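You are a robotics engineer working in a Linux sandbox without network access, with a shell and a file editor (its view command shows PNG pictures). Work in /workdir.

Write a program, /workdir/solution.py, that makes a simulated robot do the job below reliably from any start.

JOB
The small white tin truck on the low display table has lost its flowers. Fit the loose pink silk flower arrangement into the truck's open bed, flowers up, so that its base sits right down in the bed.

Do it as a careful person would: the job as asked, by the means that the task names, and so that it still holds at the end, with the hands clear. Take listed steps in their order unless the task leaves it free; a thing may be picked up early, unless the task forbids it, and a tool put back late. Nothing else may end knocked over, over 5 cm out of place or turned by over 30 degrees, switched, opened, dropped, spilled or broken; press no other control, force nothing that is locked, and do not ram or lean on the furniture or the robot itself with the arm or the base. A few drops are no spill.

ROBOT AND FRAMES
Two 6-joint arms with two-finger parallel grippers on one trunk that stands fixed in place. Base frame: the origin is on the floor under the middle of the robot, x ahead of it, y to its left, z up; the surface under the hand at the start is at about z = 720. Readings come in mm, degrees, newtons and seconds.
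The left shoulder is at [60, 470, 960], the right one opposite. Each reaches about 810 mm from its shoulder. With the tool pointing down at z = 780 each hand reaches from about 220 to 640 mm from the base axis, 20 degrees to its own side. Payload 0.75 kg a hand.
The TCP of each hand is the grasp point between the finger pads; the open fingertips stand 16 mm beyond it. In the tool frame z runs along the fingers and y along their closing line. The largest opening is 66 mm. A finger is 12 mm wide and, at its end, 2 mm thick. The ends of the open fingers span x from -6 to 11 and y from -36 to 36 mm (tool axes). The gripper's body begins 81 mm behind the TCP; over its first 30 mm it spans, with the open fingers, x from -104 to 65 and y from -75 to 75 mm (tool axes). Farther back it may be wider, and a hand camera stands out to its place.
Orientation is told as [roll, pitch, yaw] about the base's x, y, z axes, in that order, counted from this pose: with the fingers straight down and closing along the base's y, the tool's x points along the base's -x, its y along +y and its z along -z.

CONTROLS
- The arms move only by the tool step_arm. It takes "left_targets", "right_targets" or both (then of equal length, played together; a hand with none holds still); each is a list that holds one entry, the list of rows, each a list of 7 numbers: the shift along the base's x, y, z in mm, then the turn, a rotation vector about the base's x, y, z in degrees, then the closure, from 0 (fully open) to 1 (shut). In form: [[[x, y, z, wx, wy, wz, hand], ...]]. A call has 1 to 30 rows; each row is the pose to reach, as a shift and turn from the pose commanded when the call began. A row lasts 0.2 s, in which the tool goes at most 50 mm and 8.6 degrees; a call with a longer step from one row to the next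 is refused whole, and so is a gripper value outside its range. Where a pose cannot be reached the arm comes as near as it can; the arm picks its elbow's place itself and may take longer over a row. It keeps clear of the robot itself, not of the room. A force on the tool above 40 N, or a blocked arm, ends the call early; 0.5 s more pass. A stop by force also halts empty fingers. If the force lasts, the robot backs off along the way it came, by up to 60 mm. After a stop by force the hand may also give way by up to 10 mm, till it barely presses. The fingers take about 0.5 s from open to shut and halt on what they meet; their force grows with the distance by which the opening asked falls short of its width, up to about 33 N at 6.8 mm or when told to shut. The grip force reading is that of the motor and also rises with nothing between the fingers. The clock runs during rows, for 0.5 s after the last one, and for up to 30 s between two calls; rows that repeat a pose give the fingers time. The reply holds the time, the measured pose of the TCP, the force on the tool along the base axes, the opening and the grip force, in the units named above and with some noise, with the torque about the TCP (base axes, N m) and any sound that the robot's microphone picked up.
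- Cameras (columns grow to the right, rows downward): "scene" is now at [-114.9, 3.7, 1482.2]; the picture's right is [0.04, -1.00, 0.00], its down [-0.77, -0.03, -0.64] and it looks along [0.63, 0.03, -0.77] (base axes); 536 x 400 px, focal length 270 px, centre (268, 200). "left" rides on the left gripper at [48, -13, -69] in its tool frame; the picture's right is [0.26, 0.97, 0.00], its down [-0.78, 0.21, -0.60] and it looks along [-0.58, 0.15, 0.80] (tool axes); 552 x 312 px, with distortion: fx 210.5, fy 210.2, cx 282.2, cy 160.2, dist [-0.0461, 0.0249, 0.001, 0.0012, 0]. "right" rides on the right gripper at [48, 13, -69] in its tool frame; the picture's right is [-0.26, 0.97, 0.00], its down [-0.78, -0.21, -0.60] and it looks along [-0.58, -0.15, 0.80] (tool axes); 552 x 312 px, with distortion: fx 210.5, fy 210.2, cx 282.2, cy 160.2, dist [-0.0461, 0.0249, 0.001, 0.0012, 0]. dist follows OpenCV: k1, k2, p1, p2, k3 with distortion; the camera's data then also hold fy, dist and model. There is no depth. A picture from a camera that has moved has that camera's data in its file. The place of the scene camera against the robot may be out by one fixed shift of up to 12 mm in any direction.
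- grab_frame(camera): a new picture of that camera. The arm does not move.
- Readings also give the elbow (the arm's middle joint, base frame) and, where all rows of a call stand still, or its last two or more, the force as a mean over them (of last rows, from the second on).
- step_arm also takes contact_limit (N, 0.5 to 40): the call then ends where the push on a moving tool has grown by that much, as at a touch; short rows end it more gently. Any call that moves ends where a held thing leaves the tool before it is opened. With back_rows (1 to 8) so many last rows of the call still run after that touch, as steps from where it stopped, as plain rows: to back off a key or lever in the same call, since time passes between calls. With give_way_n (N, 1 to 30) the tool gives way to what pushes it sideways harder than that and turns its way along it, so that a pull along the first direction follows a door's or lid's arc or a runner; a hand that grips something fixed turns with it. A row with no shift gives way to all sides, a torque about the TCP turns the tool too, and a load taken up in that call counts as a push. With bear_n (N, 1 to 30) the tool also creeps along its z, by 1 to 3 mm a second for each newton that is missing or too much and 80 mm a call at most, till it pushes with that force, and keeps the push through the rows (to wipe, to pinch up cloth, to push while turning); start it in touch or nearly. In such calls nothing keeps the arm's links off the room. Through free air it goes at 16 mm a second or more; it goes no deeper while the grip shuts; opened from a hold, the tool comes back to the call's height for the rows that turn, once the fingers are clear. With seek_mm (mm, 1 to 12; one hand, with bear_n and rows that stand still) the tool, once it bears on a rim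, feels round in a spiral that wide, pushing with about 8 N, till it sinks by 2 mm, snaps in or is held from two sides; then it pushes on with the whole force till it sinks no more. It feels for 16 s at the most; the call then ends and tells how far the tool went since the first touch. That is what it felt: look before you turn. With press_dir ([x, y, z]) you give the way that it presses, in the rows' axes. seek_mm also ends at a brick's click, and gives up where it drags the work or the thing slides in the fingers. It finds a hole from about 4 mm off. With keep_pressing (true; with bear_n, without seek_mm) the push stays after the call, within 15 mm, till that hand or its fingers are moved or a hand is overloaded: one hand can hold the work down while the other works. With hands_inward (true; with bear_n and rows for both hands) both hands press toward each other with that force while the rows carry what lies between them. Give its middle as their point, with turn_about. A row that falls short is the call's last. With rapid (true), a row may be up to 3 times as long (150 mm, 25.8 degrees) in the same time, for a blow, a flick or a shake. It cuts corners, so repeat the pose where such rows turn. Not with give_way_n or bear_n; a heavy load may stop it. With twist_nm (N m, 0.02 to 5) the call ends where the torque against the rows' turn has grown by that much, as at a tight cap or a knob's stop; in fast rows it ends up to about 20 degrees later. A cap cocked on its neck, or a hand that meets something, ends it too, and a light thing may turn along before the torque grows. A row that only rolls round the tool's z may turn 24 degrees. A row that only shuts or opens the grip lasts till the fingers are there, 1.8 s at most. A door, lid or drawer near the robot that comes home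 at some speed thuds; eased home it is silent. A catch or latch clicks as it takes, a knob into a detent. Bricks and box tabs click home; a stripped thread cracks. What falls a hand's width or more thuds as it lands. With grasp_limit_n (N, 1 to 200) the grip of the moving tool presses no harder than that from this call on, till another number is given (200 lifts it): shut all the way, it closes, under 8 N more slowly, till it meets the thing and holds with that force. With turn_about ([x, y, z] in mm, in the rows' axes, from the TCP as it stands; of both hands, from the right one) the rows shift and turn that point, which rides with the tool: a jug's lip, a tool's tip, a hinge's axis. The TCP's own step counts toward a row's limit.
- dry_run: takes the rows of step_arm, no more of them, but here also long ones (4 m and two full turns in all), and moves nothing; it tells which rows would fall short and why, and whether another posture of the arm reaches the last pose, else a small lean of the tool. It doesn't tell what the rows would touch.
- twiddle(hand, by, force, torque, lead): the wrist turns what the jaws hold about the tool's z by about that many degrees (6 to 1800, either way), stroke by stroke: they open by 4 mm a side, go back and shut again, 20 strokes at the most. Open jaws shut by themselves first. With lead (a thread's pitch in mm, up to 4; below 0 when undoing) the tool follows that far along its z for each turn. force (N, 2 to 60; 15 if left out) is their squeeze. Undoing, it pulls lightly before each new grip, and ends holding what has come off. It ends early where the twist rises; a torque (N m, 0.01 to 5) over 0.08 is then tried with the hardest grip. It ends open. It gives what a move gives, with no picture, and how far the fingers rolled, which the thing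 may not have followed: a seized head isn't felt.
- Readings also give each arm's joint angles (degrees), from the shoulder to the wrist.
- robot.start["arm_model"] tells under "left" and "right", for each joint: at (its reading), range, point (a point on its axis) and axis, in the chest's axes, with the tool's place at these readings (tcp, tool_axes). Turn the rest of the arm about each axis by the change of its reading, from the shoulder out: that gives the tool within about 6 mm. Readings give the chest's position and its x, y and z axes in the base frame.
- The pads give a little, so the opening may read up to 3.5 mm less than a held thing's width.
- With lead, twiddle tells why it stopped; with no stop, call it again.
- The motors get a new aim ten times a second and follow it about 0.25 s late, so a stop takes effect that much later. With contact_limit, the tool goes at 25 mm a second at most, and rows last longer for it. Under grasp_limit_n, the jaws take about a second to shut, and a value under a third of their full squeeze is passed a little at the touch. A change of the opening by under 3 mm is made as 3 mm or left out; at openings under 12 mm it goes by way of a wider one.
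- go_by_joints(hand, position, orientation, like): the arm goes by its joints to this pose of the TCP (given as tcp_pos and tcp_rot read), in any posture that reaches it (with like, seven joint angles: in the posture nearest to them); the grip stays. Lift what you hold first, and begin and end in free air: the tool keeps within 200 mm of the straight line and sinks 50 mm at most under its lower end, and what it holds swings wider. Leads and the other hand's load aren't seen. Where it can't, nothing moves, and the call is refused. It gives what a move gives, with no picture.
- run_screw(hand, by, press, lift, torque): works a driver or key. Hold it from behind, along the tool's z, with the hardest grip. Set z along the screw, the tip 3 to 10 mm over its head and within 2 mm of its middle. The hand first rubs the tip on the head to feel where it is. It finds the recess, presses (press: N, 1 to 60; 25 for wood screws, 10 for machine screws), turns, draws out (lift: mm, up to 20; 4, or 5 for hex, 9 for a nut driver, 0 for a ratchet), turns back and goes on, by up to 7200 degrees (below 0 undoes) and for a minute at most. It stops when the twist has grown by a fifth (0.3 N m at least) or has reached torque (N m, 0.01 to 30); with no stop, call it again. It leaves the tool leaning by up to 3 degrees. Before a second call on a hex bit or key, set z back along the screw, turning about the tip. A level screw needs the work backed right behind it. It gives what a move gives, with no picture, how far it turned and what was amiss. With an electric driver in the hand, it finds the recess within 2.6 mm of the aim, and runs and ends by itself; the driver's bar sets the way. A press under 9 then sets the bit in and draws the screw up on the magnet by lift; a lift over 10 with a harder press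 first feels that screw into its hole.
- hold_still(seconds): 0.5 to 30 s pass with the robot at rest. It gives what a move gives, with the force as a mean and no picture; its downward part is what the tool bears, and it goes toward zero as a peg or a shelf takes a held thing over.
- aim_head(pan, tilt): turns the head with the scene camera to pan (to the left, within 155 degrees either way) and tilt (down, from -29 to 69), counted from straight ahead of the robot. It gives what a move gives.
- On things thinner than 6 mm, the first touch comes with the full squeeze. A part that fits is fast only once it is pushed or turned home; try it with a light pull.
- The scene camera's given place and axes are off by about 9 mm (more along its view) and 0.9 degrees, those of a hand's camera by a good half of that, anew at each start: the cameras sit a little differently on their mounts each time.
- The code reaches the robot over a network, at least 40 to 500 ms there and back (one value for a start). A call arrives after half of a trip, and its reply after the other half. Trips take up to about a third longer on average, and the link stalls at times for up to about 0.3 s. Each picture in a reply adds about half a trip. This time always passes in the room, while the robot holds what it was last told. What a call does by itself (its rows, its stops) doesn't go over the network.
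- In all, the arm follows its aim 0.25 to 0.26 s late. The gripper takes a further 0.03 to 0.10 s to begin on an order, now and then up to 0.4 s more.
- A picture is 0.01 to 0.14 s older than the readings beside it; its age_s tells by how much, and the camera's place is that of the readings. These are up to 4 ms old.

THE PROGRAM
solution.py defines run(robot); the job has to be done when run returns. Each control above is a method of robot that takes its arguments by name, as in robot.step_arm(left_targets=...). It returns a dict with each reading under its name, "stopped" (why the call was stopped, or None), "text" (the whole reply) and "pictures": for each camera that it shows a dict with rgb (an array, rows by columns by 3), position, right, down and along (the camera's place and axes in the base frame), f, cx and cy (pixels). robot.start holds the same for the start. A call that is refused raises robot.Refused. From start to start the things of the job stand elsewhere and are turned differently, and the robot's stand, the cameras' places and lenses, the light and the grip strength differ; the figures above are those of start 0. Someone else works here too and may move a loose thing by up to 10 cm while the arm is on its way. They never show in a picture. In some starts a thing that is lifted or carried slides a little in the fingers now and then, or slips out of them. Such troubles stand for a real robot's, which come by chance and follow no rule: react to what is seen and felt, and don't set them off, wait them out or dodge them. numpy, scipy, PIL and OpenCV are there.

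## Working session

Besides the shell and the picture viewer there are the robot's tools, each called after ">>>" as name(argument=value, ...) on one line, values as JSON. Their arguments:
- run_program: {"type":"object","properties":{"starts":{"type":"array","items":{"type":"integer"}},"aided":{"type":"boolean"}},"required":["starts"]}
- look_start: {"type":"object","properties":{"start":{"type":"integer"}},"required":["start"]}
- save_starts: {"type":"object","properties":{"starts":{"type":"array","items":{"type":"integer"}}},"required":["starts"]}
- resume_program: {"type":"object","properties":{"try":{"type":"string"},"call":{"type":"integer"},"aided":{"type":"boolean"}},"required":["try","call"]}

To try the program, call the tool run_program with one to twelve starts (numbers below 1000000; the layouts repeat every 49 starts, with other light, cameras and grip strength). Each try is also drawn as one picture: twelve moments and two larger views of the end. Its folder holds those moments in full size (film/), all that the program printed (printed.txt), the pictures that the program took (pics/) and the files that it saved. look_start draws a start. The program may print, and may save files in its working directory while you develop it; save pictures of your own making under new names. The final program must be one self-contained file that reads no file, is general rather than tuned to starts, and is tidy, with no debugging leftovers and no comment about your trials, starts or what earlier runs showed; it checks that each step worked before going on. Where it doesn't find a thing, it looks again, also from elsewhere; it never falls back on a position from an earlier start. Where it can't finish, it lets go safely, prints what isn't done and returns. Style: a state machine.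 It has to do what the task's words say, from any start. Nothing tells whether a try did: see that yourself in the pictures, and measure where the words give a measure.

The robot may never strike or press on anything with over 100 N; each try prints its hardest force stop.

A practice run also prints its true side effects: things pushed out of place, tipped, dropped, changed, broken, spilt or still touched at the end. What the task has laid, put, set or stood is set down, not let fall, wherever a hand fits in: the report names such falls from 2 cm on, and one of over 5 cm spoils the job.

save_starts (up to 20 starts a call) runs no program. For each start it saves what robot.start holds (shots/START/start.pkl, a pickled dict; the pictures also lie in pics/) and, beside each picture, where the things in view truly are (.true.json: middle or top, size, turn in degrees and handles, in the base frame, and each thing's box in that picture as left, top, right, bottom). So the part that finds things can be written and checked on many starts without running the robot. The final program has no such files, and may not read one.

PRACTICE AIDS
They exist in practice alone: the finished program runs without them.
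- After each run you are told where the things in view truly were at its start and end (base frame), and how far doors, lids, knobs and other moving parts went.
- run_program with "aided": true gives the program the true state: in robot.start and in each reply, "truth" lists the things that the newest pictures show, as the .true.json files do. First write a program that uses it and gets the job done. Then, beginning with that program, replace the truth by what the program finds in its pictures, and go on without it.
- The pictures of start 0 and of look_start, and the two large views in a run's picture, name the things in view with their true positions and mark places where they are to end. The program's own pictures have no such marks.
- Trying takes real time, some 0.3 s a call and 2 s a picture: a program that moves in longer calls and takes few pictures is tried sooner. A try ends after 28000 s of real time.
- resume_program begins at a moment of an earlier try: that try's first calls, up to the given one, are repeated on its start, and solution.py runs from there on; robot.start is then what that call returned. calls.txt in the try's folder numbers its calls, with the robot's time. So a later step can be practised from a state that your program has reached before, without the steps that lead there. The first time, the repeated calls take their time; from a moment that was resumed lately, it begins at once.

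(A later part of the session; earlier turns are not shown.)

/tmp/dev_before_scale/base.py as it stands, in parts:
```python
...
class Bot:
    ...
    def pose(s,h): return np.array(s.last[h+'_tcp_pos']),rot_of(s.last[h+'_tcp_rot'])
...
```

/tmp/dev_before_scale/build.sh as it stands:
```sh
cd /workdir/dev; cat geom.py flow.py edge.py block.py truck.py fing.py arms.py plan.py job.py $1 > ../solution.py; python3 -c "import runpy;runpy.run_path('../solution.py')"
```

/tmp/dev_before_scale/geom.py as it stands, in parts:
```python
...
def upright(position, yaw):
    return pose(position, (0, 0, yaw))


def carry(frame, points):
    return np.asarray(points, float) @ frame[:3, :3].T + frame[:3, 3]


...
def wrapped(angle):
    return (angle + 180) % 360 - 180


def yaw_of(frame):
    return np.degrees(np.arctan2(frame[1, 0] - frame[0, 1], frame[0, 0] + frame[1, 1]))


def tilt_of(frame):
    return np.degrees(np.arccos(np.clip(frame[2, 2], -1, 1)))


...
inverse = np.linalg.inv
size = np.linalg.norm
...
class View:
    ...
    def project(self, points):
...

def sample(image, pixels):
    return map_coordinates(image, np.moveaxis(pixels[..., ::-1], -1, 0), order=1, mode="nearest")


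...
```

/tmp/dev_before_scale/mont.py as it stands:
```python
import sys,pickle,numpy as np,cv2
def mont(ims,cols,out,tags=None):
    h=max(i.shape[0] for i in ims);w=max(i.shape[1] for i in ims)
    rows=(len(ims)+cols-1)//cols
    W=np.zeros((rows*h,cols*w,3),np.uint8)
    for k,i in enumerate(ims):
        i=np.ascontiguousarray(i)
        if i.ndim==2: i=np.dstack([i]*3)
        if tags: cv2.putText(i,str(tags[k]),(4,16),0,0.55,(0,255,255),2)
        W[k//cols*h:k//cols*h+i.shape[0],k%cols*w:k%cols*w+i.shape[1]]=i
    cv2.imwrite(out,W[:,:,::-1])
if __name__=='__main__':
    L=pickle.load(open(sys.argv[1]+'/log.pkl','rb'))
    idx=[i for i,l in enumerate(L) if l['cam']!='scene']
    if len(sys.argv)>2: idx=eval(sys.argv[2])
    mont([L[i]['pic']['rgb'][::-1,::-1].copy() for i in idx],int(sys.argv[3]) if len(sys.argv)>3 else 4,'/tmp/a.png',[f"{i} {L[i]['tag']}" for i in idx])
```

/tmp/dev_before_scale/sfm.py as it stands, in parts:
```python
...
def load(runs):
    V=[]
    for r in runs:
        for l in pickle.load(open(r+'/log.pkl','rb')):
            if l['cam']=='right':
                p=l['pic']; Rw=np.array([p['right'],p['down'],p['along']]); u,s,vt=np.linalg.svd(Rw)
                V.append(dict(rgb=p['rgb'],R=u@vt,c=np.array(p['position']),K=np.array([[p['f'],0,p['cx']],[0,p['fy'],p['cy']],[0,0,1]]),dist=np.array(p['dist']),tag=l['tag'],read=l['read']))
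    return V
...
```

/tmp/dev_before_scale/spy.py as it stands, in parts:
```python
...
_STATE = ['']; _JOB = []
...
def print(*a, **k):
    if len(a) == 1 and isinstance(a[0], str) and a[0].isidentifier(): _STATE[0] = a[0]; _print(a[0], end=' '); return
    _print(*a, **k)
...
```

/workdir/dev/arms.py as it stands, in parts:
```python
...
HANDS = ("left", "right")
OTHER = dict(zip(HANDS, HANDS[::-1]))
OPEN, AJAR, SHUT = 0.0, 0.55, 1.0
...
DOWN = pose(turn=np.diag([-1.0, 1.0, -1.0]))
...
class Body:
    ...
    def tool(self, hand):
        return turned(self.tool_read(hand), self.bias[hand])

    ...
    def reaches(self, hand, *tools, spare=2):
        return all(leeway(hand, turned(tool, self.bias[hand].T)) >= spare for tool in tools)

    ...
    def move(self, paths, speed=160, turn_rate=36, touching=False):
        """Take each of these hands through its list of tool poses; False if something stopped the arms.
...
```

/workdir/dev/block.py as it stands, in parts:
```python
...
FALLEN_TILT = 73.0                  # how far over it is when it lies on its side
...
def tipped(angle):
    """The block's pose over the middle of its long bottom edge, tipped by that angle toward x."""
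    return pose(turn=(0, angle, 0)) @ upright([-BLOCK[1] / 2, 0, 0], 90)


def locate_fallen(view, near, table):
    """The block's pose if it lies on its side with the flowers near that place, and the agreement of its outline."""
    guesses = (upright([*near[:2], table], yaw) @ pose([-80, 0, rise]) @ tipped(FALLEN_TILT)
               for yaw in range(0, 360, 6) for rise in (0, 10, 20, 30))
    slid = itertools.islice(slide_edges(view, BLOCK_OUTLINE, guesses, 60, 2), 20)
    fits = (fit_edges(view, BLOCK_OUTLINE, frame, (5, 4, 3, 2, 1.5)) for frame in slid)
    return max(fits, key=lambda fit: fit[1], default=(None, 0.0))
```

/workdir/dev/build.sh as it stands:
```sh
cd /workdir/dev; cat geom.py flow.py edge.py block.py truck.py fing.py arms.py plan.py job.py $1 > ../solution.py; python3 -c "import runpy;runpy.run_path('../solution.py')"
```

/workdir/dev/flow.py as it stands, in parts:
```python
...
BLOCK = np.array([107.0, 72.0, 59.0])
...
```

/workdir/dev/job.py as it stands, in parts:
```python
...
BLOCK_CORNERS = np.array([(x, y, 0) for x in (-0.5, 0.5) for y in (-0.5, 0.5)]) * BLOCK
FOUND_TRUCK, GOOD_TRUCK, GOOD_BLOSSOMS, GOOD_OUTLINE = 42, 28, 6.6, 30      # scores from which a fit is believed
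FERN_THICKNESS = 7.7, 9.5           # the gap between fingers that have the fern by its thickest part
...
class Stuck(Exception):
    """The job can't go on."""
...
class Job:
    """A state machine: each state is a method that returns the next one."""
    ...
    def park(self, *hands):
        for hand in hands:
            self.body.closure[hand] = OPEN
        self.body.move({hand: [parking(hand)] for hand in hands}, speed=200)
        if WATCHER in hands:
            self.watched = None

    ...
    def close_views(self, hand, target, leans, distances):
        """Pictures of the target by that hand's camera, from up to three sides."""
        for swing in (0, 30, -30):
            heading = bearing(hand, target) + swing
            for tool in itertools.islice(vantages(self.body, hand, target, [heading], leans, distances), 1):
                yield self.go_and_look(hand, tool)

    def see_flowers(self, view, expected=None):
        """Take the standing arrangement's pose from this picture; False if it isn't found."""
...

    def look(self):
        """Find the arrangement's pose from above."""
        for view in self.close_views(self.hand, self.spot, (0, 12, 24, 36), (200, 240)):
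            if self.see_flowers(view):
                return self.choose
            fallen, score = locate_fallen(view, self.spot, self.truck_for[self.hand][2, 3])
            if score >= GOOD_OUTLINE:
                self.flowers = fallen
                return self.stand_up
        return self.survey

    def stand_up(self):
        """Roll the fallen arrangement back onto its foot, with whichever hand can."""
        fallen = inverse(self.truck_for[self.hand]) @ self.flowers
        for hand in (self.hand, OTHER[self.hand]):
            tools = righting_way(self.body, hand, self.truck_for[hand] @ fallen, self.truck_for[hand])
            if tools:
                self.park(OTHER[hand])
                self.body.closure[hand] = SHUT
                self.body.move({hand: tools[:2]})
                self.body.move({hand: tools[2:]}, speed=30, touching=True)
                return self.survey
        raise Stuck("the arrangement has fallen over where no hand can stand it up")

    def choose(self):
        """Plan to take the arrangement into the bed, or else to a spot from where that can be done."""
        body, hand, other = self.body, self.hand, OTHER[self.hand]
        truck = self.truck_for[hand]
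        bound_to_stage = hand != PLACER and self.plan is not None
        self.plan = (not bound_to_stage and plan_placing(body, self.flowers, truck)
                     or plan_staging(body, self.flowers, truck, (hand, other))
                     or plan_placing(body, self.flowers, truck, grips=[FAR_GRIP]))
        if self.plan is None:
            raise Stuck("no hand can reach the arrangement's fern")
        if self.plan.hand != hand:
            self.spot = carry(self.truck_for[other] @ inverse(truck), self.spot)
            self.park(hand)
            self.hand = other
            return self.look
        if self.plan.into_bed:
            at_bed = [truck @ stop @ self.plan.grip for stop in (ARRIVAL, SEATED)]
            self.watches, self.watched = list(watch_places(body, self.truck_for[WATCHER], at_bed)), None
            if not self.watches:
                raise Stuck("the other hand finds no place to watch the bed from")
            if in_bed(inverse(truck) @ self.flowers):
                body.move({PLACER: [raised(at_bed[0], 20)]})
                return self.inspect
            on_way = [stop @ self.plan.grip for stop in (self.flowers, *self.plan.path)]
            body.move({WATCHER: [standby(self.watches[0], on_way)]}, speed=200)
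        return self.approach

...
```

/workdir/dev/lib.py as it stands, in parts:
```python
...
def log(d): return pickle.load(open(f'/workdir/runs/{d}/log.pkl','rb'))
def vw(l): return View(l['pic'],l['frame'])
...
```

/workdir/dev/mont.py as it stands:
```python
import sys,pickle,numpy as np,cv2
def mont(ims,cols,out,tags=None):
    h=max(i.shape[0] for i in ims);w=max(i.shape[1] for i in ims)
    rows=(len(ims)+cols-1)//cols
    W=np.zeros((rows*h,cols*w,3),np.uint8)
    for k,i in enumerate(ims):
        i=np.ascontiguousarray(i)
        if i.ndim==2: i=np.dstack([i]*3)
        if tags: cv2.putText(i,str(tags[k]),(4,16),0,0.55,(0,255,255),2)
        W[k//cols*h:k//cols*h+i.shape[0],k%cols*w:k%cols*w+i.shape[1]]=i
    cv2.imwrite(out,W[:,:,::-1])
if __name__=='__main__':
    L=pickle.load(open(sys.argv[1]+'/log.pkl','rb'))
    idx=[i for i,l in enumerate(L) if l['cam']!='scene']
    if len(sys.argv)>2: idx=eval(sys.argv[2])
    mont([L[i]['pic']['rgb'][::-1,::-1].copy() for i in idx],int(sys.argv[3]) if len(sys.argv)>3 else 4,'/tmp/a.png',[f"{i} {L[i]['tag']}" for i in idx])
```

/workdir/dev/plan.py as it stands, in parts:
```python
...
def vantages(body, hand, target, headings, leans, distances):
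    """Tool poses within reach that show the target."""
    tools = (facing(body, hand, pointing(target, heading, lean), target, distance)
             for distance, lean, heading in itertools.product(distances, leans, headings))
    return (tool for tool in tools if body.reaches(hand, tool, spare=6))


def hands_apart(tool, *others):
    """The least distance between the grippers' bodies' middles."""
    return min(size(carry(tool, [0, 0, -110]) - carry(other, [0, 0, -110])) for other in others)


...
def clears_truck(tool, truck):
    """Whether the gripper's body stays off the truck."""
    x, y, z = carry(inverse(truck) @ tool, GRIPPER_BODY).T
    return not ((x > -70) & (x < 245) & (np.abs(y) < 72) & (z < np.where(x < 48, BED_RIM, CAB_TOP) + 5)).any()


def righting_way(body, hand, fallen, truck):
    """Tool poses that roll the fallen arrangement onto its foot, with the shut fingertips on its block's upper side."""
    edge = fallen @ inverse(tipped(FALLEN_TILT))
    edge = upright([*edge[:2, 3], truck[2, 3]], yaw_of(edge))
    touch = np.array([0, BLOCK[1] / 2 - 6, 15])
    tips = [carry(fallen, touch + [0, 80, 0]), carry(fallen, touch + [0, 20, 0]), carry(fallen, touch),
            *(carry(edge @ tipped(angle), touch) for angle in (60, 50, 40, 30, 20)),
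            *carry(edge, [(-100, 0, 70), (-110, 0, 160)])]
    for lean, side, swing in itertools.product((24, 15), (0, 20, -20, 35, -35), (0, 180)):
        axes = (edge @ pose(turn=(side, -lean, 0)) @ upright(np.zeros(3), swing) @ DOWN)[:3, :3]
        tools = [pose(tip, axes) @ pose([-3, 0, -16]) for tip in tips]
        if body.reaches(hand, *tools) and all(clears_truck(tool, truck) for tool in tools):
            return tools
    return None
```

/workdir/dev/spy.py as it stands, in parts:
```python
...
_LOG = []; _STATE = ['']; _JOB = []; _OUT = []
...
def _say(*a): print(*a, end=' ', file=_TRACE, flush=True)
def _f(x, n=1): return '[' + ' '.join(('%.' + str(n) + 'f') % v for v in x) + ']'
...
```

```bash
cd /workdir/dev; python3 - <<'E'
from lib import *
for d in ['046_start124']+['047_start%d'%s for s in (133,134,136,139)]:
    L=log(d); M=[m for m in pickle.load(open(f'/workdir/runs/{d}/moves.pkl','rb')) if m['state']=='stand_up' and len(m['goals'])>2]
    for m in M:
        l=[l for l in L if l['time']<m['time']][-1]; j=l['job']; h=j['hand']; t=l['truth']
        F,s=locate_fallen(vw(l),j['spot'],j['truck_for'][h][2,3]); R=inverse(j['truck_for'][h])@F
        B=upright([*t['B']['top'][:2],720],t['B']['yaw']); E=R@inverse(tipped(73))
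        u=E[:2,0]/size(E[:2,0]); err=carry(R,[0,0,73])-carry(inverse(B),t['F']['centre'])
        g=m['goals'][0]; ax=inverse(upright([0,0,0],yaw_of(E)))@g
        print(d,h[0],m['hand'][0],'u',round(yaw_of(E)),'tilt',round(tilt_of(F)),'err u %.0f z %.0f'%(err[:2]@u,err[2]),'edge z',E[2,3].round(),'axis',ax[:3,2],'x',ax[:3,0],m['ok'])
E
```

```text
046_start124 r l u -124 tilt 73 err u 2 z 9 edge z 17.0 axis [ 0.4  0.1 -0.9] x [-0.9 -0.  -0.4] True
047_start133 r r u 126 tilt 66 err u 0 z 6 edge z 5.0 axis [ 0.3  0.  -0.9] x [-0.9 -0.  -0.3] True
047_start133 r r u 124 tilt 64 err u -0 z 6 edge z 4.0 axis [ 0.3  0.  -0.9] x [-0.9 -0.  -0.3] True
047_start134 r r u 173 tilt 64 err u -0 z 6 edge z 4.0 axis [ 0.4  0.  -0.9] x [-0.9  0.  -0.4] True
047_start136 r r u 139 tilt 63 err u -0 z -0 edge z -3.0 axis [ 0.4 -0.  -0.9] x [-0.9 -0.  -0.4] True
047_start139 r r u -105 tilt 70 err u -5 z 3 edge z 6.0 axis [ 0.4  0.5 -0.8] x [ 0.9 -0.1  0.4] True
047_start139 r r u -105 tilt 70 err u -5 z 4 edge z 7.0 axis [ 0.4  0.5 -0.8] x [ 0.9 -0.1  0.4] True
```

```bash
cd /workdir/dev; python3 - <<'E'
j=open('job.py').read()
old=j[j.index('    def look(self):'):j.index('    def choose(self):')]
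new='''    def look(self):
        """Find the arrangement's pose from above; if no picture shows it standing, see whether it has fallen over."""
        views = []
        for view in self.close_views(self.hand, self.spot, (0, 12, 24, 36), (200, 240)):
            if self.see_flowers(view):
                return self.choose
            views.append(view)
        fallen = best(locate_fallen(view, self.spot, self.truck_for[self.hand][2, 3]) for view in views)
        if fallen.score < GOOD_OUTLINE:
            return self.survey
        self.flowers = fallen.frame
        return self.stand_up

    def stand_up(self):
        """Roll the fallen arrangement back onto its foot, with whichever hand can; each new try presses harder."""
        fallen = inverse(self.truck_for[self.hand]) @ self.flowers
        depth = min(5 + 3 * self.visits["stand_up"], 14)
        for lean, hand in itertools.product((30, 23, 16), (self.hand, OTHER[self.hand])):
            truck = self.truck_for[hand]
            tools = righting_way(self.body, hand, truck @ fallen, truck, lean, depth)
            if tools:
                self.park(OTHER[hand])
                self.body.closure[hand] = SHUT
                self.body.move({hand: tools[:2]})
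                self.body.move({hand: tools[2:]}, speed=30, touching=True)
                return self.survey
        raise Stuck("the arrangement has fallen over where no hand can stand it up")

'''
j=j.replace(old,new).replace('42, 28, 6.6, 30 ','42, 28, 6.6, 26 ')
j=j.replace('''        fallen = best(locate_fallen(view, self.spot, self.truck_for[self.hand][2, 3]) for view in views)
        if fallen.score < GOOD_OUTLINE:
            return self.survey
        self.flowers = fallen.frame
        return self.stand_up
''','''        self.flowers, score = best(locate_fallen(view, self.spot, self.truck_for[self.hand][2, 3]) for view in views)
        return self.stand_up if score >= GOOD_OUTLINE else self.survey
''')
open('job.py','w').write(j)
g=open('geom.py').read()
g=g.replace('''def sample(image''','''def best(fits):
    """The (pose, score) pair with the highest score."""
    return max(fits, key=lambda fit: fit[1], default=(None, 0.0))


def sample(image''')
open('geom.py','w').write(g)
p=open('plan.py').read()
p=p.replace('def righting_way(body, hand, fallen, truck):','def righting_way(body, hand, fallen, truck, lean, depth):').replace('touch = np.array([0, BLOCK[1] / 2 - 6, 15])','touch = np.array([0, BLOCK[1] / 2 - depth, 16])')
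p=p.replace("for lean, side, swing in itertools.product((24, 15), (0, 20, -20, 35, -35), (0, 180)):","for side, swing in itertools.product((0, 15, -15, 30, -30), (0, 180)):").replace('touch + [0, 20, 0]','touch + [0, 25, 0]')
open('plan.py','w').write(p)
E
cat > x.py <<'E'

Job.choose = lambda self: None
PATIENCE = 4
E
sh build.sh "spy.py x.py"; for s in 133 135 139; do grep -n "grab" ../runs/047_start$s/calls.txt | sed -n 6,8p; done
```

```text
13:13 35.9 s grab_frame
21:21 52.1 s grab_frame
23:23 54.9 s grab_frame
19:19 44.5 s grab_frame
21:21 47.2 s grab_frame
24:24 53.6 s grab_frame
14:14 37.8 s grab_frame
24:24 57.3 s grab_frame
26:26 59.8 s grab_frame
```

>>> resume_program(try="047_start133", call=21, aided=true)

```text
start 133: the program crashed; ended at 237 s after 71 calls; force stops 0; side effects: none; picture: runs/049_start133/film.png
truly, at the start (base frame, mm): small silk flower arrangement middle [358.0, -241.0, 793.0], turned 45.0 degrees; third top-shelf truck bed top [417.0, 0.0, 751.0], turned 0.0 degrees; third top-shelf truck rear wheels middle [408.0, 0.0, 747.0], turned to 0.0 degrees (shut 0.0, open 360.0); small tin truck middle [505.0, 0.0, 804.0], turned 0.0 degrees; boxwood sprig middle [697.0, -277.0, 740.0], turned 0.0 degrees; third top-shelf truck front wheels middle [595.0, 0.0, 747.0], turned to 0.0 degrees (shut 0.0, open 360.0)
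truly, at the end (base frame, mm): small silk flower arrangement middle [274.0, -52.0, 782.0], turned 30.0 degrees; third top-shelf truck bed top [417.0, 0.0, 751.0], turned 0.0 degrees; third top-shelf truck rear wheels middle [408.0, 0.0, 747.0], turned to 0.0 degrees (shut 0.0, open 360.0); small tin truck middle [505.0, 0.0, 804.0], turned 0.0 degrees; third top-shelf truck front wheels middle [595.0, 0.0, 747.0], turned to 0.0 degrees (shut 0.0, open 360.0); boxwood sprig middle [697.0, -277.0, 740.0], turned 0.0 degrees; navy ceramic pumpkin middle [528.0, 418.0, 814.0], turned -93.0 degrees; candle lid middle [734.0, 280.0, 1059.0], turned -92.0 degrees; jar candle middle [734.0, 280.0, 1004.0], turned -92.0 degrees; candle lid middle [742.0, 380.0, 1059.0], turned -88.0 degrees; jar candle middle [742.0, 380.0, 1004.0], turned -88.0 degrees
truly, parts that move: third top-shelf truck rear wheels turns from 0 (shut) to 360 (open) degrees: 0 at the start, 0 to 0 on the way, 0 at the end; third top-shelf truck front wheels turns from 0 (shut) to 360 (open) degrees: 0 at the start, 0 to 0 on the way, 0 at the end
Not done: the flowers don't sit in the truck's bed, because the step 'survey' keeps failing
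survey5 sight_truck4 look4 stand_up4
Traceback (most recent call last):
  File "solution.py", line 1380, in run
    job.run()
    ~~~~~~~^^
  File "solution.py", line 983, in run
    raise Stuck(f"the step '{state.__name__}' keeps failing")
<run_path>.Stuck: the step 'survey' keeps failing

During handling of the above exception, another exception occurred:

Traceback (most recent call last):
ValueError: not enough values to unpack (expected 2, got 0)

During handling of the above exception, another exception occurred:

Traceback (most recent call last):
  File "solution.py", line 1488, in run
    try: _run(_Robot(robot))
         ~~~~^^^^^^^^^^^^^^^
  File "solution.py", line 1383, in run
    job.give_up()
    ~~~~~~~~~~~^^
  File "solution.py", line 1438, in w
    nxt = fn(self)
  File "solution.py", line 1373, in give_up
    self.set_down()
    ~~~~~~~~~~~~~^^
  File "solution.py", line 1085, in set_down
    self.let_go()
    ~~~~~~~~~~~^^
  File "solution.py", line 1065, in let_go
    self.spot = carry(self.held(), FLOWER_MIDDLE)
                      ~~~~~~~~~^^
  File "solution.py", line 1036, in held
    return self.body.tool(self.hand) @ inverse(self.grip)
                                       ~~~~~~~^^^^^^^^^^^
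numpy.linalg.LinAlgError: 0-dimensional array given. Array must be at least two-dimensional
```

>>> resume_program(try="047_start135", call=19, aided=true)

```text
start 135: the program ran to its end; ended at 117 s after 33 calls; force stops 0; side effects: posy on the floor; picture: runs/050_start135/film.png
truly, at the start (base frame, mm): small silk flower arrangement middle [379.0, -178.0, 793.0], turned 158.0 degrees; third top-shelf truck bed top [467.0, 50.0, 751.0], turned 0.0 degrees; third top-shelf truck rear wheels middle [458.0, 50.0, 747.0], turned to 0.0 degrees (shut 0.0, open 360.0); small tin truck middle [555.0, 50.0, 804.0], turned 0.0 degrees
truly, at the end (base frame, mm): small silk flower arrangement middle [1101.0, -357.0, 65.0], turned 75.0 degrees; third top-shelf truck bed top [467.0, 50.0, 751.0], turned 0.0 degrees; navy ceramic pumpkin middle [578.0, 468.0, 814.0], turned -93.0 degrees
truly, parts that move: third top-shelf truck rear wheels turns from 0 (shut) to 360 (open) degrees: 0 at the start, 0 to 0 on the way, 0 at the end; third top-shelf truck front wheels turns from 0 (shut) to 360 (open) degrees: 0 at the start, 0 to 0 on the way, 0 at the end
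Not done: the flowers don't sit in the truck's bed, because the flowers weren't found
survey2
```

>>> resume_program(try="047_start139", call=24, aided=true)

```text
start 139: the program ran to its end; ended at 168 s after 46 calls; force stops 0; side effects: none; picture: runs/051_start139/film.png
truly, at the start (base frame, mm): small silk flower arrangement middle [372.0, -212.0, 793.0], turned 157.0 degrees; third top-shelf truck bed top [467.0, 50.0, 751.0], turned 0.0 degrees; third top-shelf truck rear wheels middle [458.0, 50.0, 747.0], turned to 0.0 degrees (shut 0.0, open 360.0); small tin truck middle [555.0, 50.0, 804.0], turned 0.0 degrees
truly, at the end (base frame, mm): small silk flower arrangement middle [374.0, -175.0, 793.0], turned 172.0 degrees; third top-shelf truck bed top [467.0, 50.0, 751.0], turned 0.0 degrees; third top-shelf truck rear wheels middle [458.0, 50.0, 747.0], turned to 0.0 degrees (shut 0.0, open 360.0); small tin truck middle [555.0, 50.0, 804.0], turned 0.0 degrees; navy ceramic pumpkin middle [578.0, 468.0, 814.0], turned -93.0 degrees; third top-shelf truck front wheels middle [645.0, 50.0, 747.0], turned to 0.0 degrees (shut 0.0, open 360.0); boxwood sprig middle [747.0, -227.0, 740.0], turned 0.0 degrees
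truly, parts that move: third top-shelf truck rear wheels turns from 0 (shut) to 360 (open) degrees: 0 at the start, 0 to 0 on the way, 0 at the end; third top-shelf truck front wheels turns from 0 (shut) to 360 (open) degrees: 0 at the start, 0 to 0 on the way, 0 at the end
survey3 sight_truck3 look3 stand_up2
```

```bash
cd /workdir/dev; for d in 049_start133 050_start135 051_start139; do echo "== $d"; grep -v "^sight_truck\|^choose\|^grasp" ../runs/$d/trace.txt | sed 's/B\[.*//' | cut -c1-150 | tail -n +2; done
```

```text
== 049_start133
survey@54 #0s true [-73 -204 -11] y35 t68 
look@72 #3r F4.0 #4r F4.1 #5r F4.8 D35.4 D23.1 D32.5 true [-73 -204 -11] y35 t68 
stand_up@81 
survey@101 #6s true [-88 -169 -11] y36 t68 
look@116 #9r F3.4 #10r F4.4 #11r F4.4 D35.0 D22.6 D34.1 true [-88 -169 -11] y36 t68 
stand_up@126 
survey@145 #12s true [-107 -136 -11] y37 t68 
look@162 #15r F4.1 #16r F4.8 #17r F4.3 D35.1 D21.3 D35.1 true [-107 -136 -11] y37 t68 
stand_up@171 
survey@191 #18s true [-128 -94 -11] y34 t68 
look@206 #21r F5.8 #22r F4.0 #23r F4.0 D27.7 D17.4 D35.0 true [-128 -94 -11] y34 t68 
stand_up@215 
give_up@237 
== 050_start135
survey@46 #0s true [-75 -283 -11] y170 t68 
look@65 #3r F4.0 #4r F3.9 #5r F4.9 D30.0 D28.3 D19.8 true [-75 -283 -11] y170 t68 
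stand_up@79 
survey@99 #6s #7s #8s #9s #10l #11r 
give_up@115 
== 051_start139
survey@58 #0s true [-108 -270 -11] y166 t68 
look@78 #3r F5.1 #4r F4.3 #5r F5.1 D25.2 D36.2 D25.0 true [-108 -270 -11] y166 t68 
stand_up@88 
survey@108 #6s true [-114 -276 -11] y163 t68 
look@122 #9r F4.4 #10r F4.6 #11r F4.2 D28.8 D36.1 D28.4 true [-114 -276 -11] y163 t68 
stand_up@132 
survey@153 #12s true [-96 -225 0] y172 t0 
look@166 #15r F14.7 true [-96 -225 0] y172 t0 
```

```bash
cd /workdir/dev; cat > x.py <<'E'

Job.choose = lambda self: None
def stand_up(self):
    _STATE[0] = 'stand_up'
    fallen = inverse(self.truck_for[self.hand]) @ self.flowers
    for lean, hand in itertools.product((30, 23, 16), (self.hand, OTHER[self.hand])):
        truck = self.truck_for[hand]
        tools = righting_way(self.body, hand, truck @ fallen, truck, lean, 8)
        if tools: break
    _say(lean, hand); o = OTHER[hand]; tgt = carry(self.truck_for[o] @ fallen, [0, 0, 30])
    u = yaw_of(self.flowers @ inverse(tipped(73)))
    vs = sorted(((abs(abs(wrapped(h - u)) - 90) + 0.1*d - l, k, t) for k, (h, l, d) in enumerate(itertools.product(range(-180, 180, 15), (30, 40, 50), (330, 400, 470))) for t in vantages(self.body, o, tgt, [h], [l], [d]) if hands_apart(t, *tools) > 260))
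    self.park(hand); self.body.move({o: [vs[0][2]]})
    self.body.closure[hand] = SHUT
    self.body.move({hand: tools[:2]})
    for t in tools[2:]:
        self.body.move({hand: [t]}, speed=30, touching=True); self.body.look(o)
        _say(_f(carry(t, [3, 0, 16]), 0), _f(carry(self.body.tool(hand), [3, 0, 16]), 0), _f(self.body.reading[hand + '_ft_force'], 0), _LOG[-1]['truth'].get('F', {}).get('centre'), _LOG[-1]['truth'].get('F', {}).get('tilt'), '\n')
    self.park(*HANDS)
Job.stand_up = stand_up
E
sh build.sh "spy.py x.py"
```

```text
(no output)
```

>>> resume_program(try="047_start133", call=21, aided=true)

```text
start 133: the program ran to its end; ended at 156 s after 36 calls; force stops 0; side effects: none; picture: runs/052_start133/film.png
truly, at the start (base frame, mm): small silk flower arrangement middle [358.0, -241.0, 793.0], turned 45.0 degrees; third top-shelf truck bed top [417.0, 0.0, 751.0], turned 0.0 degrees; third top-shelf truck rear wheels middle [408.0, 0.0, 747.0], turned to 0.0 degrees (shut 0.0, open 360.0); small tin truck middle [505.0, 0.0, 804.0], turned 0.0 degrees; boxwood sprig middle [697.0, -277.0, 740.0], turned 0.0 degrees; third top-shelf truck front wheels middle [595.0, 0.0, 747.0], turned to 0.0 degrees (shut 0.0, open 360.0)
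truly, at the end (base frame, mm): small silk flower arrangement middle [331.0, -171.0, 782.0], turned 33.0 degrees; third top-shelf truck bed top [417.0, 0.0, 751.0], turned 0.0 degrees; navy ceramic pumpkin middle [528.0, 418.0, 814.0], turned -93.0 degrees; candle lid middle [734.0, 280.0, 1059.0], turned -92.0 degrees; candle lid middle [742.0, 380.0, 1059.0], turned -88.0 degrees; jar candle middle [734.0, 280.0, 1004.0], turned -92.0 degrees
truly, parts that move: third top-shelf truck rear wheels turns from 0 (shut) to 360 (open) degrees: 0 at the start, 0 to 0 on the way, 0 at the end; third top-shelf truck front wheels turns from 0 (shut) to 360 (open) degrees: 0 at the start, 0 to 0 on the way, 0 at the end
```

```bash
cd /workdir/dev; tail -n 10 ../runs/052_start133/trace.txt; python3 - <<'E'
from lib import *
from mont import mont
L=log('052_start133'); ims=[]
for l in L:
    if l['tag']=='stand_up':
        v=vw(l); c=v.project(np.array([350,-215,790.])); o=np.round(c-(70,70)); s=3
        ims.append(cv2.warpAffine(v.rgb,np.array([[s,0,-o[0]*s],[0,s,-o[1]*s]],float),(420,420),flags=cv2.INTER_CUBIC).clip(0,255).astype(np.uint8)[::-1,::-1])
mont(ims,4,'/tmp/a.png')
E
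```

```text
sight_truck@60 #1l #2r 
look@73 #3r F4.0 #4r F4.2 #5r F4.1 D34.8 D23.1 D32.2 true [-73 -204 -11] y35 t68 B[417 0 751 0] 30 right #6l [382 -263 786] [381 -263 783] [4 0 7] [346.0, -199.0, 796.0] 49 
 #7l [387 -265 780] [388 -266 780] [-14 -4 4] [331.0, -171.0, 782.0] 68 
 #8l [393 -274 776] [394 -276 775] [-12 -4 6] [331.0, -171.0, 782.0] 68 
 #9l [399 -281 770] [399 -281 768] [-14 -3 4] [331.0, -171.0, 782.0] 68 
 #10l [405 -288 762] [404 -287 763] [-14 -2 4] [331.0, -171.0, 782.0] 68 
 #11l [409 -294 753] [408 -292 754] [-11 -3 6] [331.0, -171.0, 782.0] 68 
 #12l [437 -330 786] [436 -327 787] [-1 1 -9] [331.0, -171.0, 782.0] 68 
 #13l [443 -338 876] [444 -335 877] [0 0 -10] [331.0, -171.0, 782.0] 68 
 
```

View /tmp/a.png

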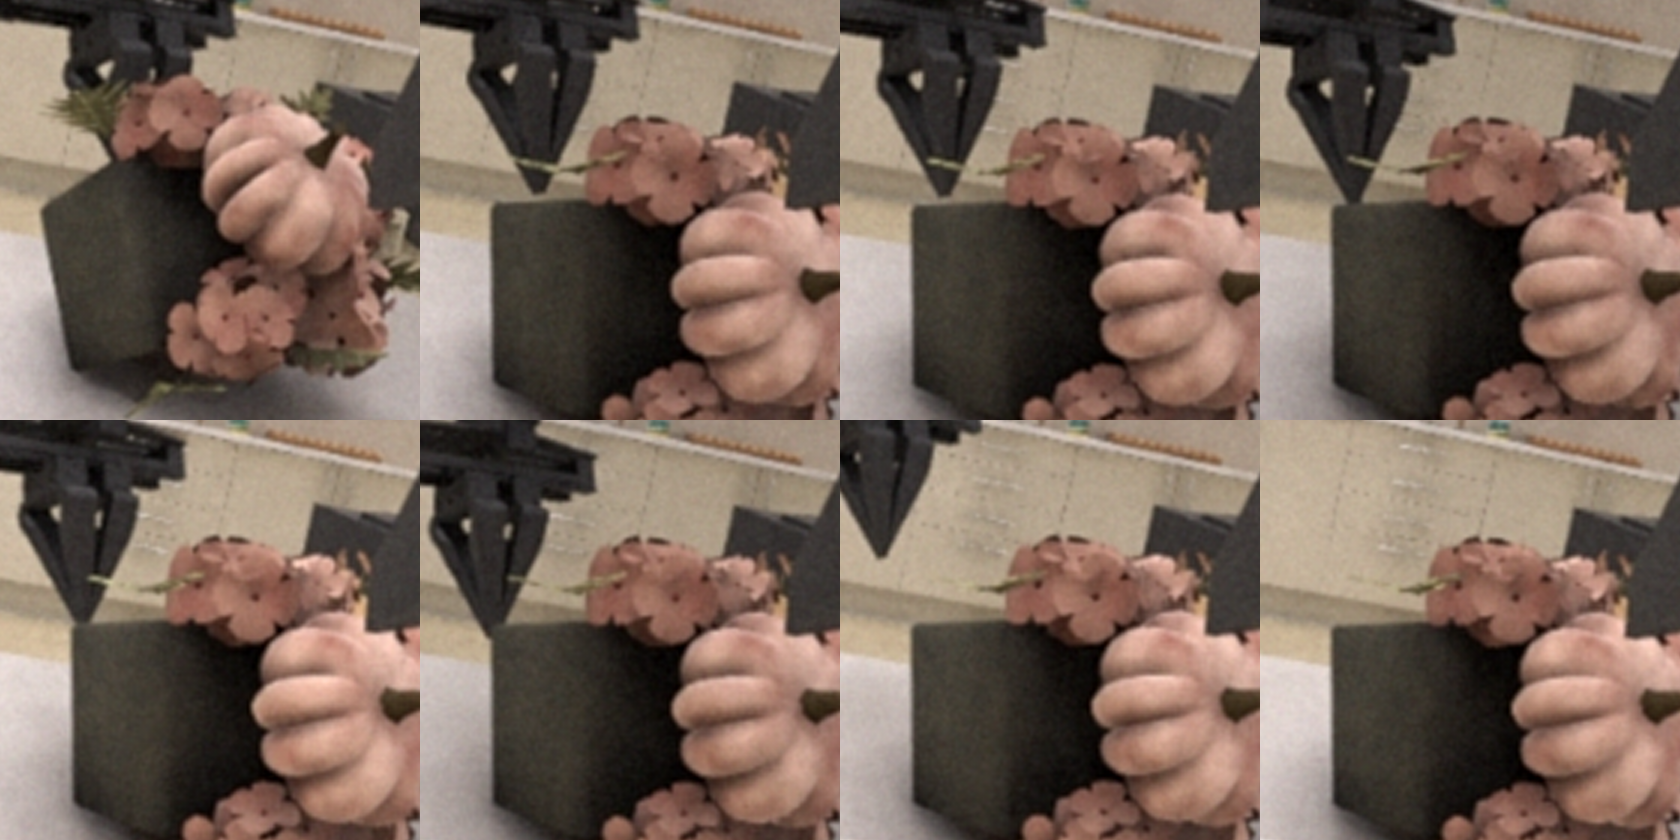

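```bash
cd /workdir/dev; python3 - <<'E'
p=open('plan.py').read()
p=p[:p.index('def righting_way')]
p+='''def righting_way(body, hand, fallen, truck, lean):
    """Tool poses that press the fallen block's upper side down and back, so that it rolls onto its foot."""
    touch = carry(fallen, [0, BLOCK[1] / 2, 19])
    frame = upright([*touch[:2], truck[2, 3]], yaw_of(fallen @ inverse(tipped(FALLEN_TILT))))
    height = touch[2] - truck[2, 3]
    tips = carry(frame, [(-10, 0, height + 90), (9, 0, height + 20), (-20, 0, 38), (-50, 0, 45), (-75, 0, 160)])
    for side, swing in itertools.product((0, 15, -15, 30, -30), (0, 180)):
        axes = (frame @ pose(turn=(side, -lean, 0)) @ upright(np.zeros(3), swing) @ DOWN)[:3, :3]
        tools = [pose(tip, axes) @ pose([-3, 0, -16]) for tip in tips]
        if body.reaches(hand, *tools) and all(clears_truck(tool, truck) for tool in tools):
            return tools
    return None
'''
open('plan.py','w').write(p)
j=open('job.py').read()
j=j.replace('''with whichever hand can; each new try presses harder."""''','''with whichever hand can."""''').replace('''        depth = min(5 + 3 * self.visits["stand_up"], 14)\n''','').replace('truck, lean, depth)','truck, lean)')
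j=j.replace('''                self.body.move({hand: tools[2:]}, speed=30, touching=True)
''','''                self.body.move({hand: tools[2:]}, speed=35, touching=True)
                self.park(hand)
''')
open('job.py','w').write(j)
E
cat > x.py <<'E'

Job.choose = lambda self: None
PATIENCE = 4
_rw = righting_way
def righting_way(*a):
    r = _rw(*a)
    if r: _say(a[1], a[-1])
    return r
E
sh build.sh "spy.py x.py"
```

```text
(no output)
```

>>> resume_program(try="047_start133", call=21, aided=true)

```text
start 133: the program ran to its end; ended at 122 s after 30 calls; force stops 0; side effects: none; picture: runs/053_start133/film.png
truly, at the start (base frame, mm): small silk flower arrangement middle [358.0, -241.0, 793.0], turned 45.0 degrees; third top-shelf truck bed top [417.0, 0.0, 751.0], turned 0.0 degrees; third top-shelf truck rear wheels middle [408.0, 0.0, 747.0], turned to 0.0 degrees (shut 0.0, open 360.0); small tin truck middle [505.0, 0.0, 804.0], turned 0.0 degrees; boxwood sprig middle [697.0, -277.0, 740.0], turned 0.0 degrees; third top-shelf truck front wheels middle [595.0, 0.0, 747.0], turned to 0.0 degrees (shut 0.0, open 360.0)
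truly, at the end (base frame, mm): small silk flower arrangement middle [372.0, -232.0, 793.0], turned 43.0 degrees; third top-shelf truck bed top [417.0, 0.0, 751.0], turned 0.0 degrees; third top-shelf truck rear wheels middle [408.0, 0.0, 747.0], turned to 0.0 degrees (shut 0.0, open 360.0); small tin truck middle [505.0, 0.0, 804.0], turned 0.0 degrees; navy ceramic pumpkin middle [528.0, 418.0, 814.0], turned -93.0 degrees; third top-shelf truck front wheels middle [595.0, 0.0, 747.0], turned to 0.0 degrees (shut 0.0, open 360.0); boxwood sprig middle [697.0, -277.0, 740.0], turned 0.0 degrees; candle lid middle [734.0, 280.0, 1059.0], turned -92.0 degrees; candle lid middle [742.0, 380.0, 1059.0], turned -88.0 degrees; jar candle middle [734.0, 280.0, 1004.0], turned -92.0 degrees
truly, parts that move: third top-shelf truck rear wheels turns from 0 (shut) to 360 (open) degrees: 0 at the start, 0 to 0 on the way, 0 at the end; third top-shelf truck front wheels turns from 0 (shut) to 360 (open) degrees: 0 at the start, 0 to 0 on the way, 0 at the end
survey2 sight_truck2
```

>>> resume_program(try="047_start135", call=19, aided=true)

```text
start 135: the program ran to its end; ended at 122 s after 30 calls; force stops 0; side effects: none; picture: runs/054_start135/film.png
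truly, at the start (base frame, mm): small silk flower arrangement middle [379.0, -178.0, 793.0], turned 158.0 degrees; third top-shelf truck bed top [467.0, 50.0, 751.0], turned 0.0 degrees; third top-shelf truck rear wheels middle [458.0, 50.0, 747.0], turned to 0.0 degrees (shut 0.0, open 360.0); small tin truck middle [555.0, 50.0, 804.0], turned 0.0 degrees
truly, at the end (base frame, mm): small silk flower arrangement middle [410.0, -217.0, 793.0], turned -151.0 degrees; third top-shelf truck bed top [467.0, 50.0, 751.0], turned 0.0 degrees; third top-shelf truck rear wheels middle [458.0, 50.0, 747.0], turned to 0.0 degrees (shut 0.0, open 360.0); small tin truck middle [555.0, 50.0, 804.0], turned 0.0 degrees; boxwood sprig middle [747.0, -227.0, 740.0], turned 0.0 degrees; third top-shelf truck front wheels middle [645.0, 50.0, 747.0], turned to 0.0 degrees (shut 0.0, open 360.0); navy ceramic pumpkin middle [578.0, 468.0, 814.0], turned -93.0 degrees
truly, parts that move: third top-shelf truck rear wheels turns from 0 (shut) to 360 (open) degrees: 0 at the start, 0 to 0 on the way, 0 at the end; third top-shelf truck front wheels turns from 0 (shut) to 360 (open) degrees: 0 at the start, 0 to 0 on the way, 0 at the end
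survey2 sight_truck2
```

>>> resume_program(try="047_start139", call=24, aided=true)

```text
start 139: the program ran to its end; ended at 120 s after 29 calls; force stops 0; side effects: none; picture: runs/055_start139/film.png
truly, at the start (base frame, mm): small silk flower arrangement middle [372.0, -212.0, 793.0], turned 157.0 degrees; third top-shelf truck bed top [467.0, 50.0, 751.0], turned 0.0 degrees; third top-shelf truck rear wheels middle [458.0, 50.0, 747.0], turned to 0.0 degrees (shut 0.0, open 360.0); small tin truck middle [555.0, 50.0, 804.0], turned 0.0 degrees
truly, at the end (base frame, mm): small silk flower arrangement middle [380.0, -159.0, 793.0], turned -179.0 degrees; third top-shelf truck bed top [467.0, 50.0, 751.0], turned 0.0 degrees; third top-shelf truck rear wheels middle [458.0, 50.0, 747.0], turned to 0.0 degrees (shut 0.0, open 360.0); small tin truck middle [555.0, 50.0, 804.0], turned 0.0 degrees; navy ceramic pumpkin middle [578.0, 468.0, 814.0], turned -93.0 degrees; third top-shelf truck front wheels middle [645.0, 50.0, 747.0], turned to 0.0 degrees (shut 0.0, open 360.0); boxwood sprig middle [747.0, -227.0, 740.0], turned 0.0 degrees
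truly, parts that move: third top-shelf truck rear wheels turns from 0 (shut) to 360 (open) degrees: 0 at the start, 0 to 0 on the way, 0 at the end; third top-shelf truck front wheels turns from 0 (shut) to 360 (open) degrees: 0 at the start, 0 to 0 on the way, 0 at the end
survey2 sight_truck2
```

>>> resume_program(try="044_start124", call=37, aided=true)

```text
start 124: the program ran to its end; ended at 138 s after 30 calls; force stops 0; side effects: none; picture: runs/056_start124/film.png
truly, at the start (base frame, mm): small silk flower arrangement middle [433.0, -260.0, 793.0], turned 163.0 degrees; third top-shelf truck bed top [467.0, 0.0, 751.0], turned 0.0 degrees; third top-shelf truck rear wheels middle [458.0, 0.0, 747.0], turned to 0.0 degrees (shut 0.0, open 360.0); small tin truck middle [555.0, 0.0, 804.0], turned 0.0 degrees
truly, at the end (base frame, mm): small silk flower arrangement middle [286.0, -49.0, 793.0], turned -20.0 degrees; third top-shelf truck bed top [467.0, 0.0, 751.0], turned 0.0 degrees; third top-shelf truck rear wheels middle [458.0, 0.0, 747.0], turned to -0.3 degrees (shut 0.0, open 360.0); small tin truck middle [555.0, 0.0, 804.0], turned 0.0 degrees; navy ceramic pumpkin middle [578.0, 418.0, 814.0], turned -93.0 degrees; third top-shelf truck front wheels middle [645.0, 0.0, 747.0], turned to -0.3 degrees (shut 0.0, open 360.0)
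truly, parts that move: third top-shelf truck rear wheels turns from 0 (shut) to 360 (open) degrees: 0 at the start, -0.3 to 0 on the way, -0.3 at the end; third top-shelf truck front wheels turns from 0 (shut) to 360 (open) degrees: -0.3 at the start, -0.3 to -0.3 on the way, -0.3 at the end
survey2 sight_truck2
```

```bash
cd /workdir/dev; for d in ../runs/05[3-6]_*; do echo "== $d"; grep -v "^sight_truck\|^choose\|^grasp" $d/trace.txt | sed 's/B\[.*//' | cut -c1-150 | tail -n +3; done
```

```text
== ../runs/053_start133
look@73 #3r F4.7 #4r F4.0 #5r F4.6 D35.3 D23.1 D32.8 true [-73 -204 -11] y35 t68 
stand_up@83 right 30 
survey@106 #6s true [-48 -232 0] y43 t0 
look@119 #9r F18.9 true [-48 -232 0] y43 t0 
== ../runs/054_start135
look@67 #3r F3.9 #4r F3.8 #5r F3.9 D29.7 D28.0 D19.9 true [-75 -283 -11] y170 t68 
stand_up@82 right 30 
survey@108 #6s true [-60 -267 0] y-151 t0 
look@118 #9r F14.6 true [-60 -267 0] y-151 t0 
== ../runs/055_start139
look@75 #3r F4.4 #4r F4.6 #5r F4.2 D25.1 D36.2 D25.8 true [-108 -270 -11] y166 t68 
stand_up@84 left 30 
survey@106 #6s true [-90 -209 0] y-179 t0 
look@118 #9r F13.7 true [-90 -209 0] y-179 t0 
== ../runs/056_start124
look@94 #3r F4.1 #4r F4.3 #5r F5.0 D34.8 D36.1 D36.2 true [-208 -68 -9] y-35 t73 
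stand_up@103 left 30 
survey@126 #6s true [-184 -49 0] y-20 t0 
look@135 #9r F12.1 true [-184 -49 0] y-20 t0 
```

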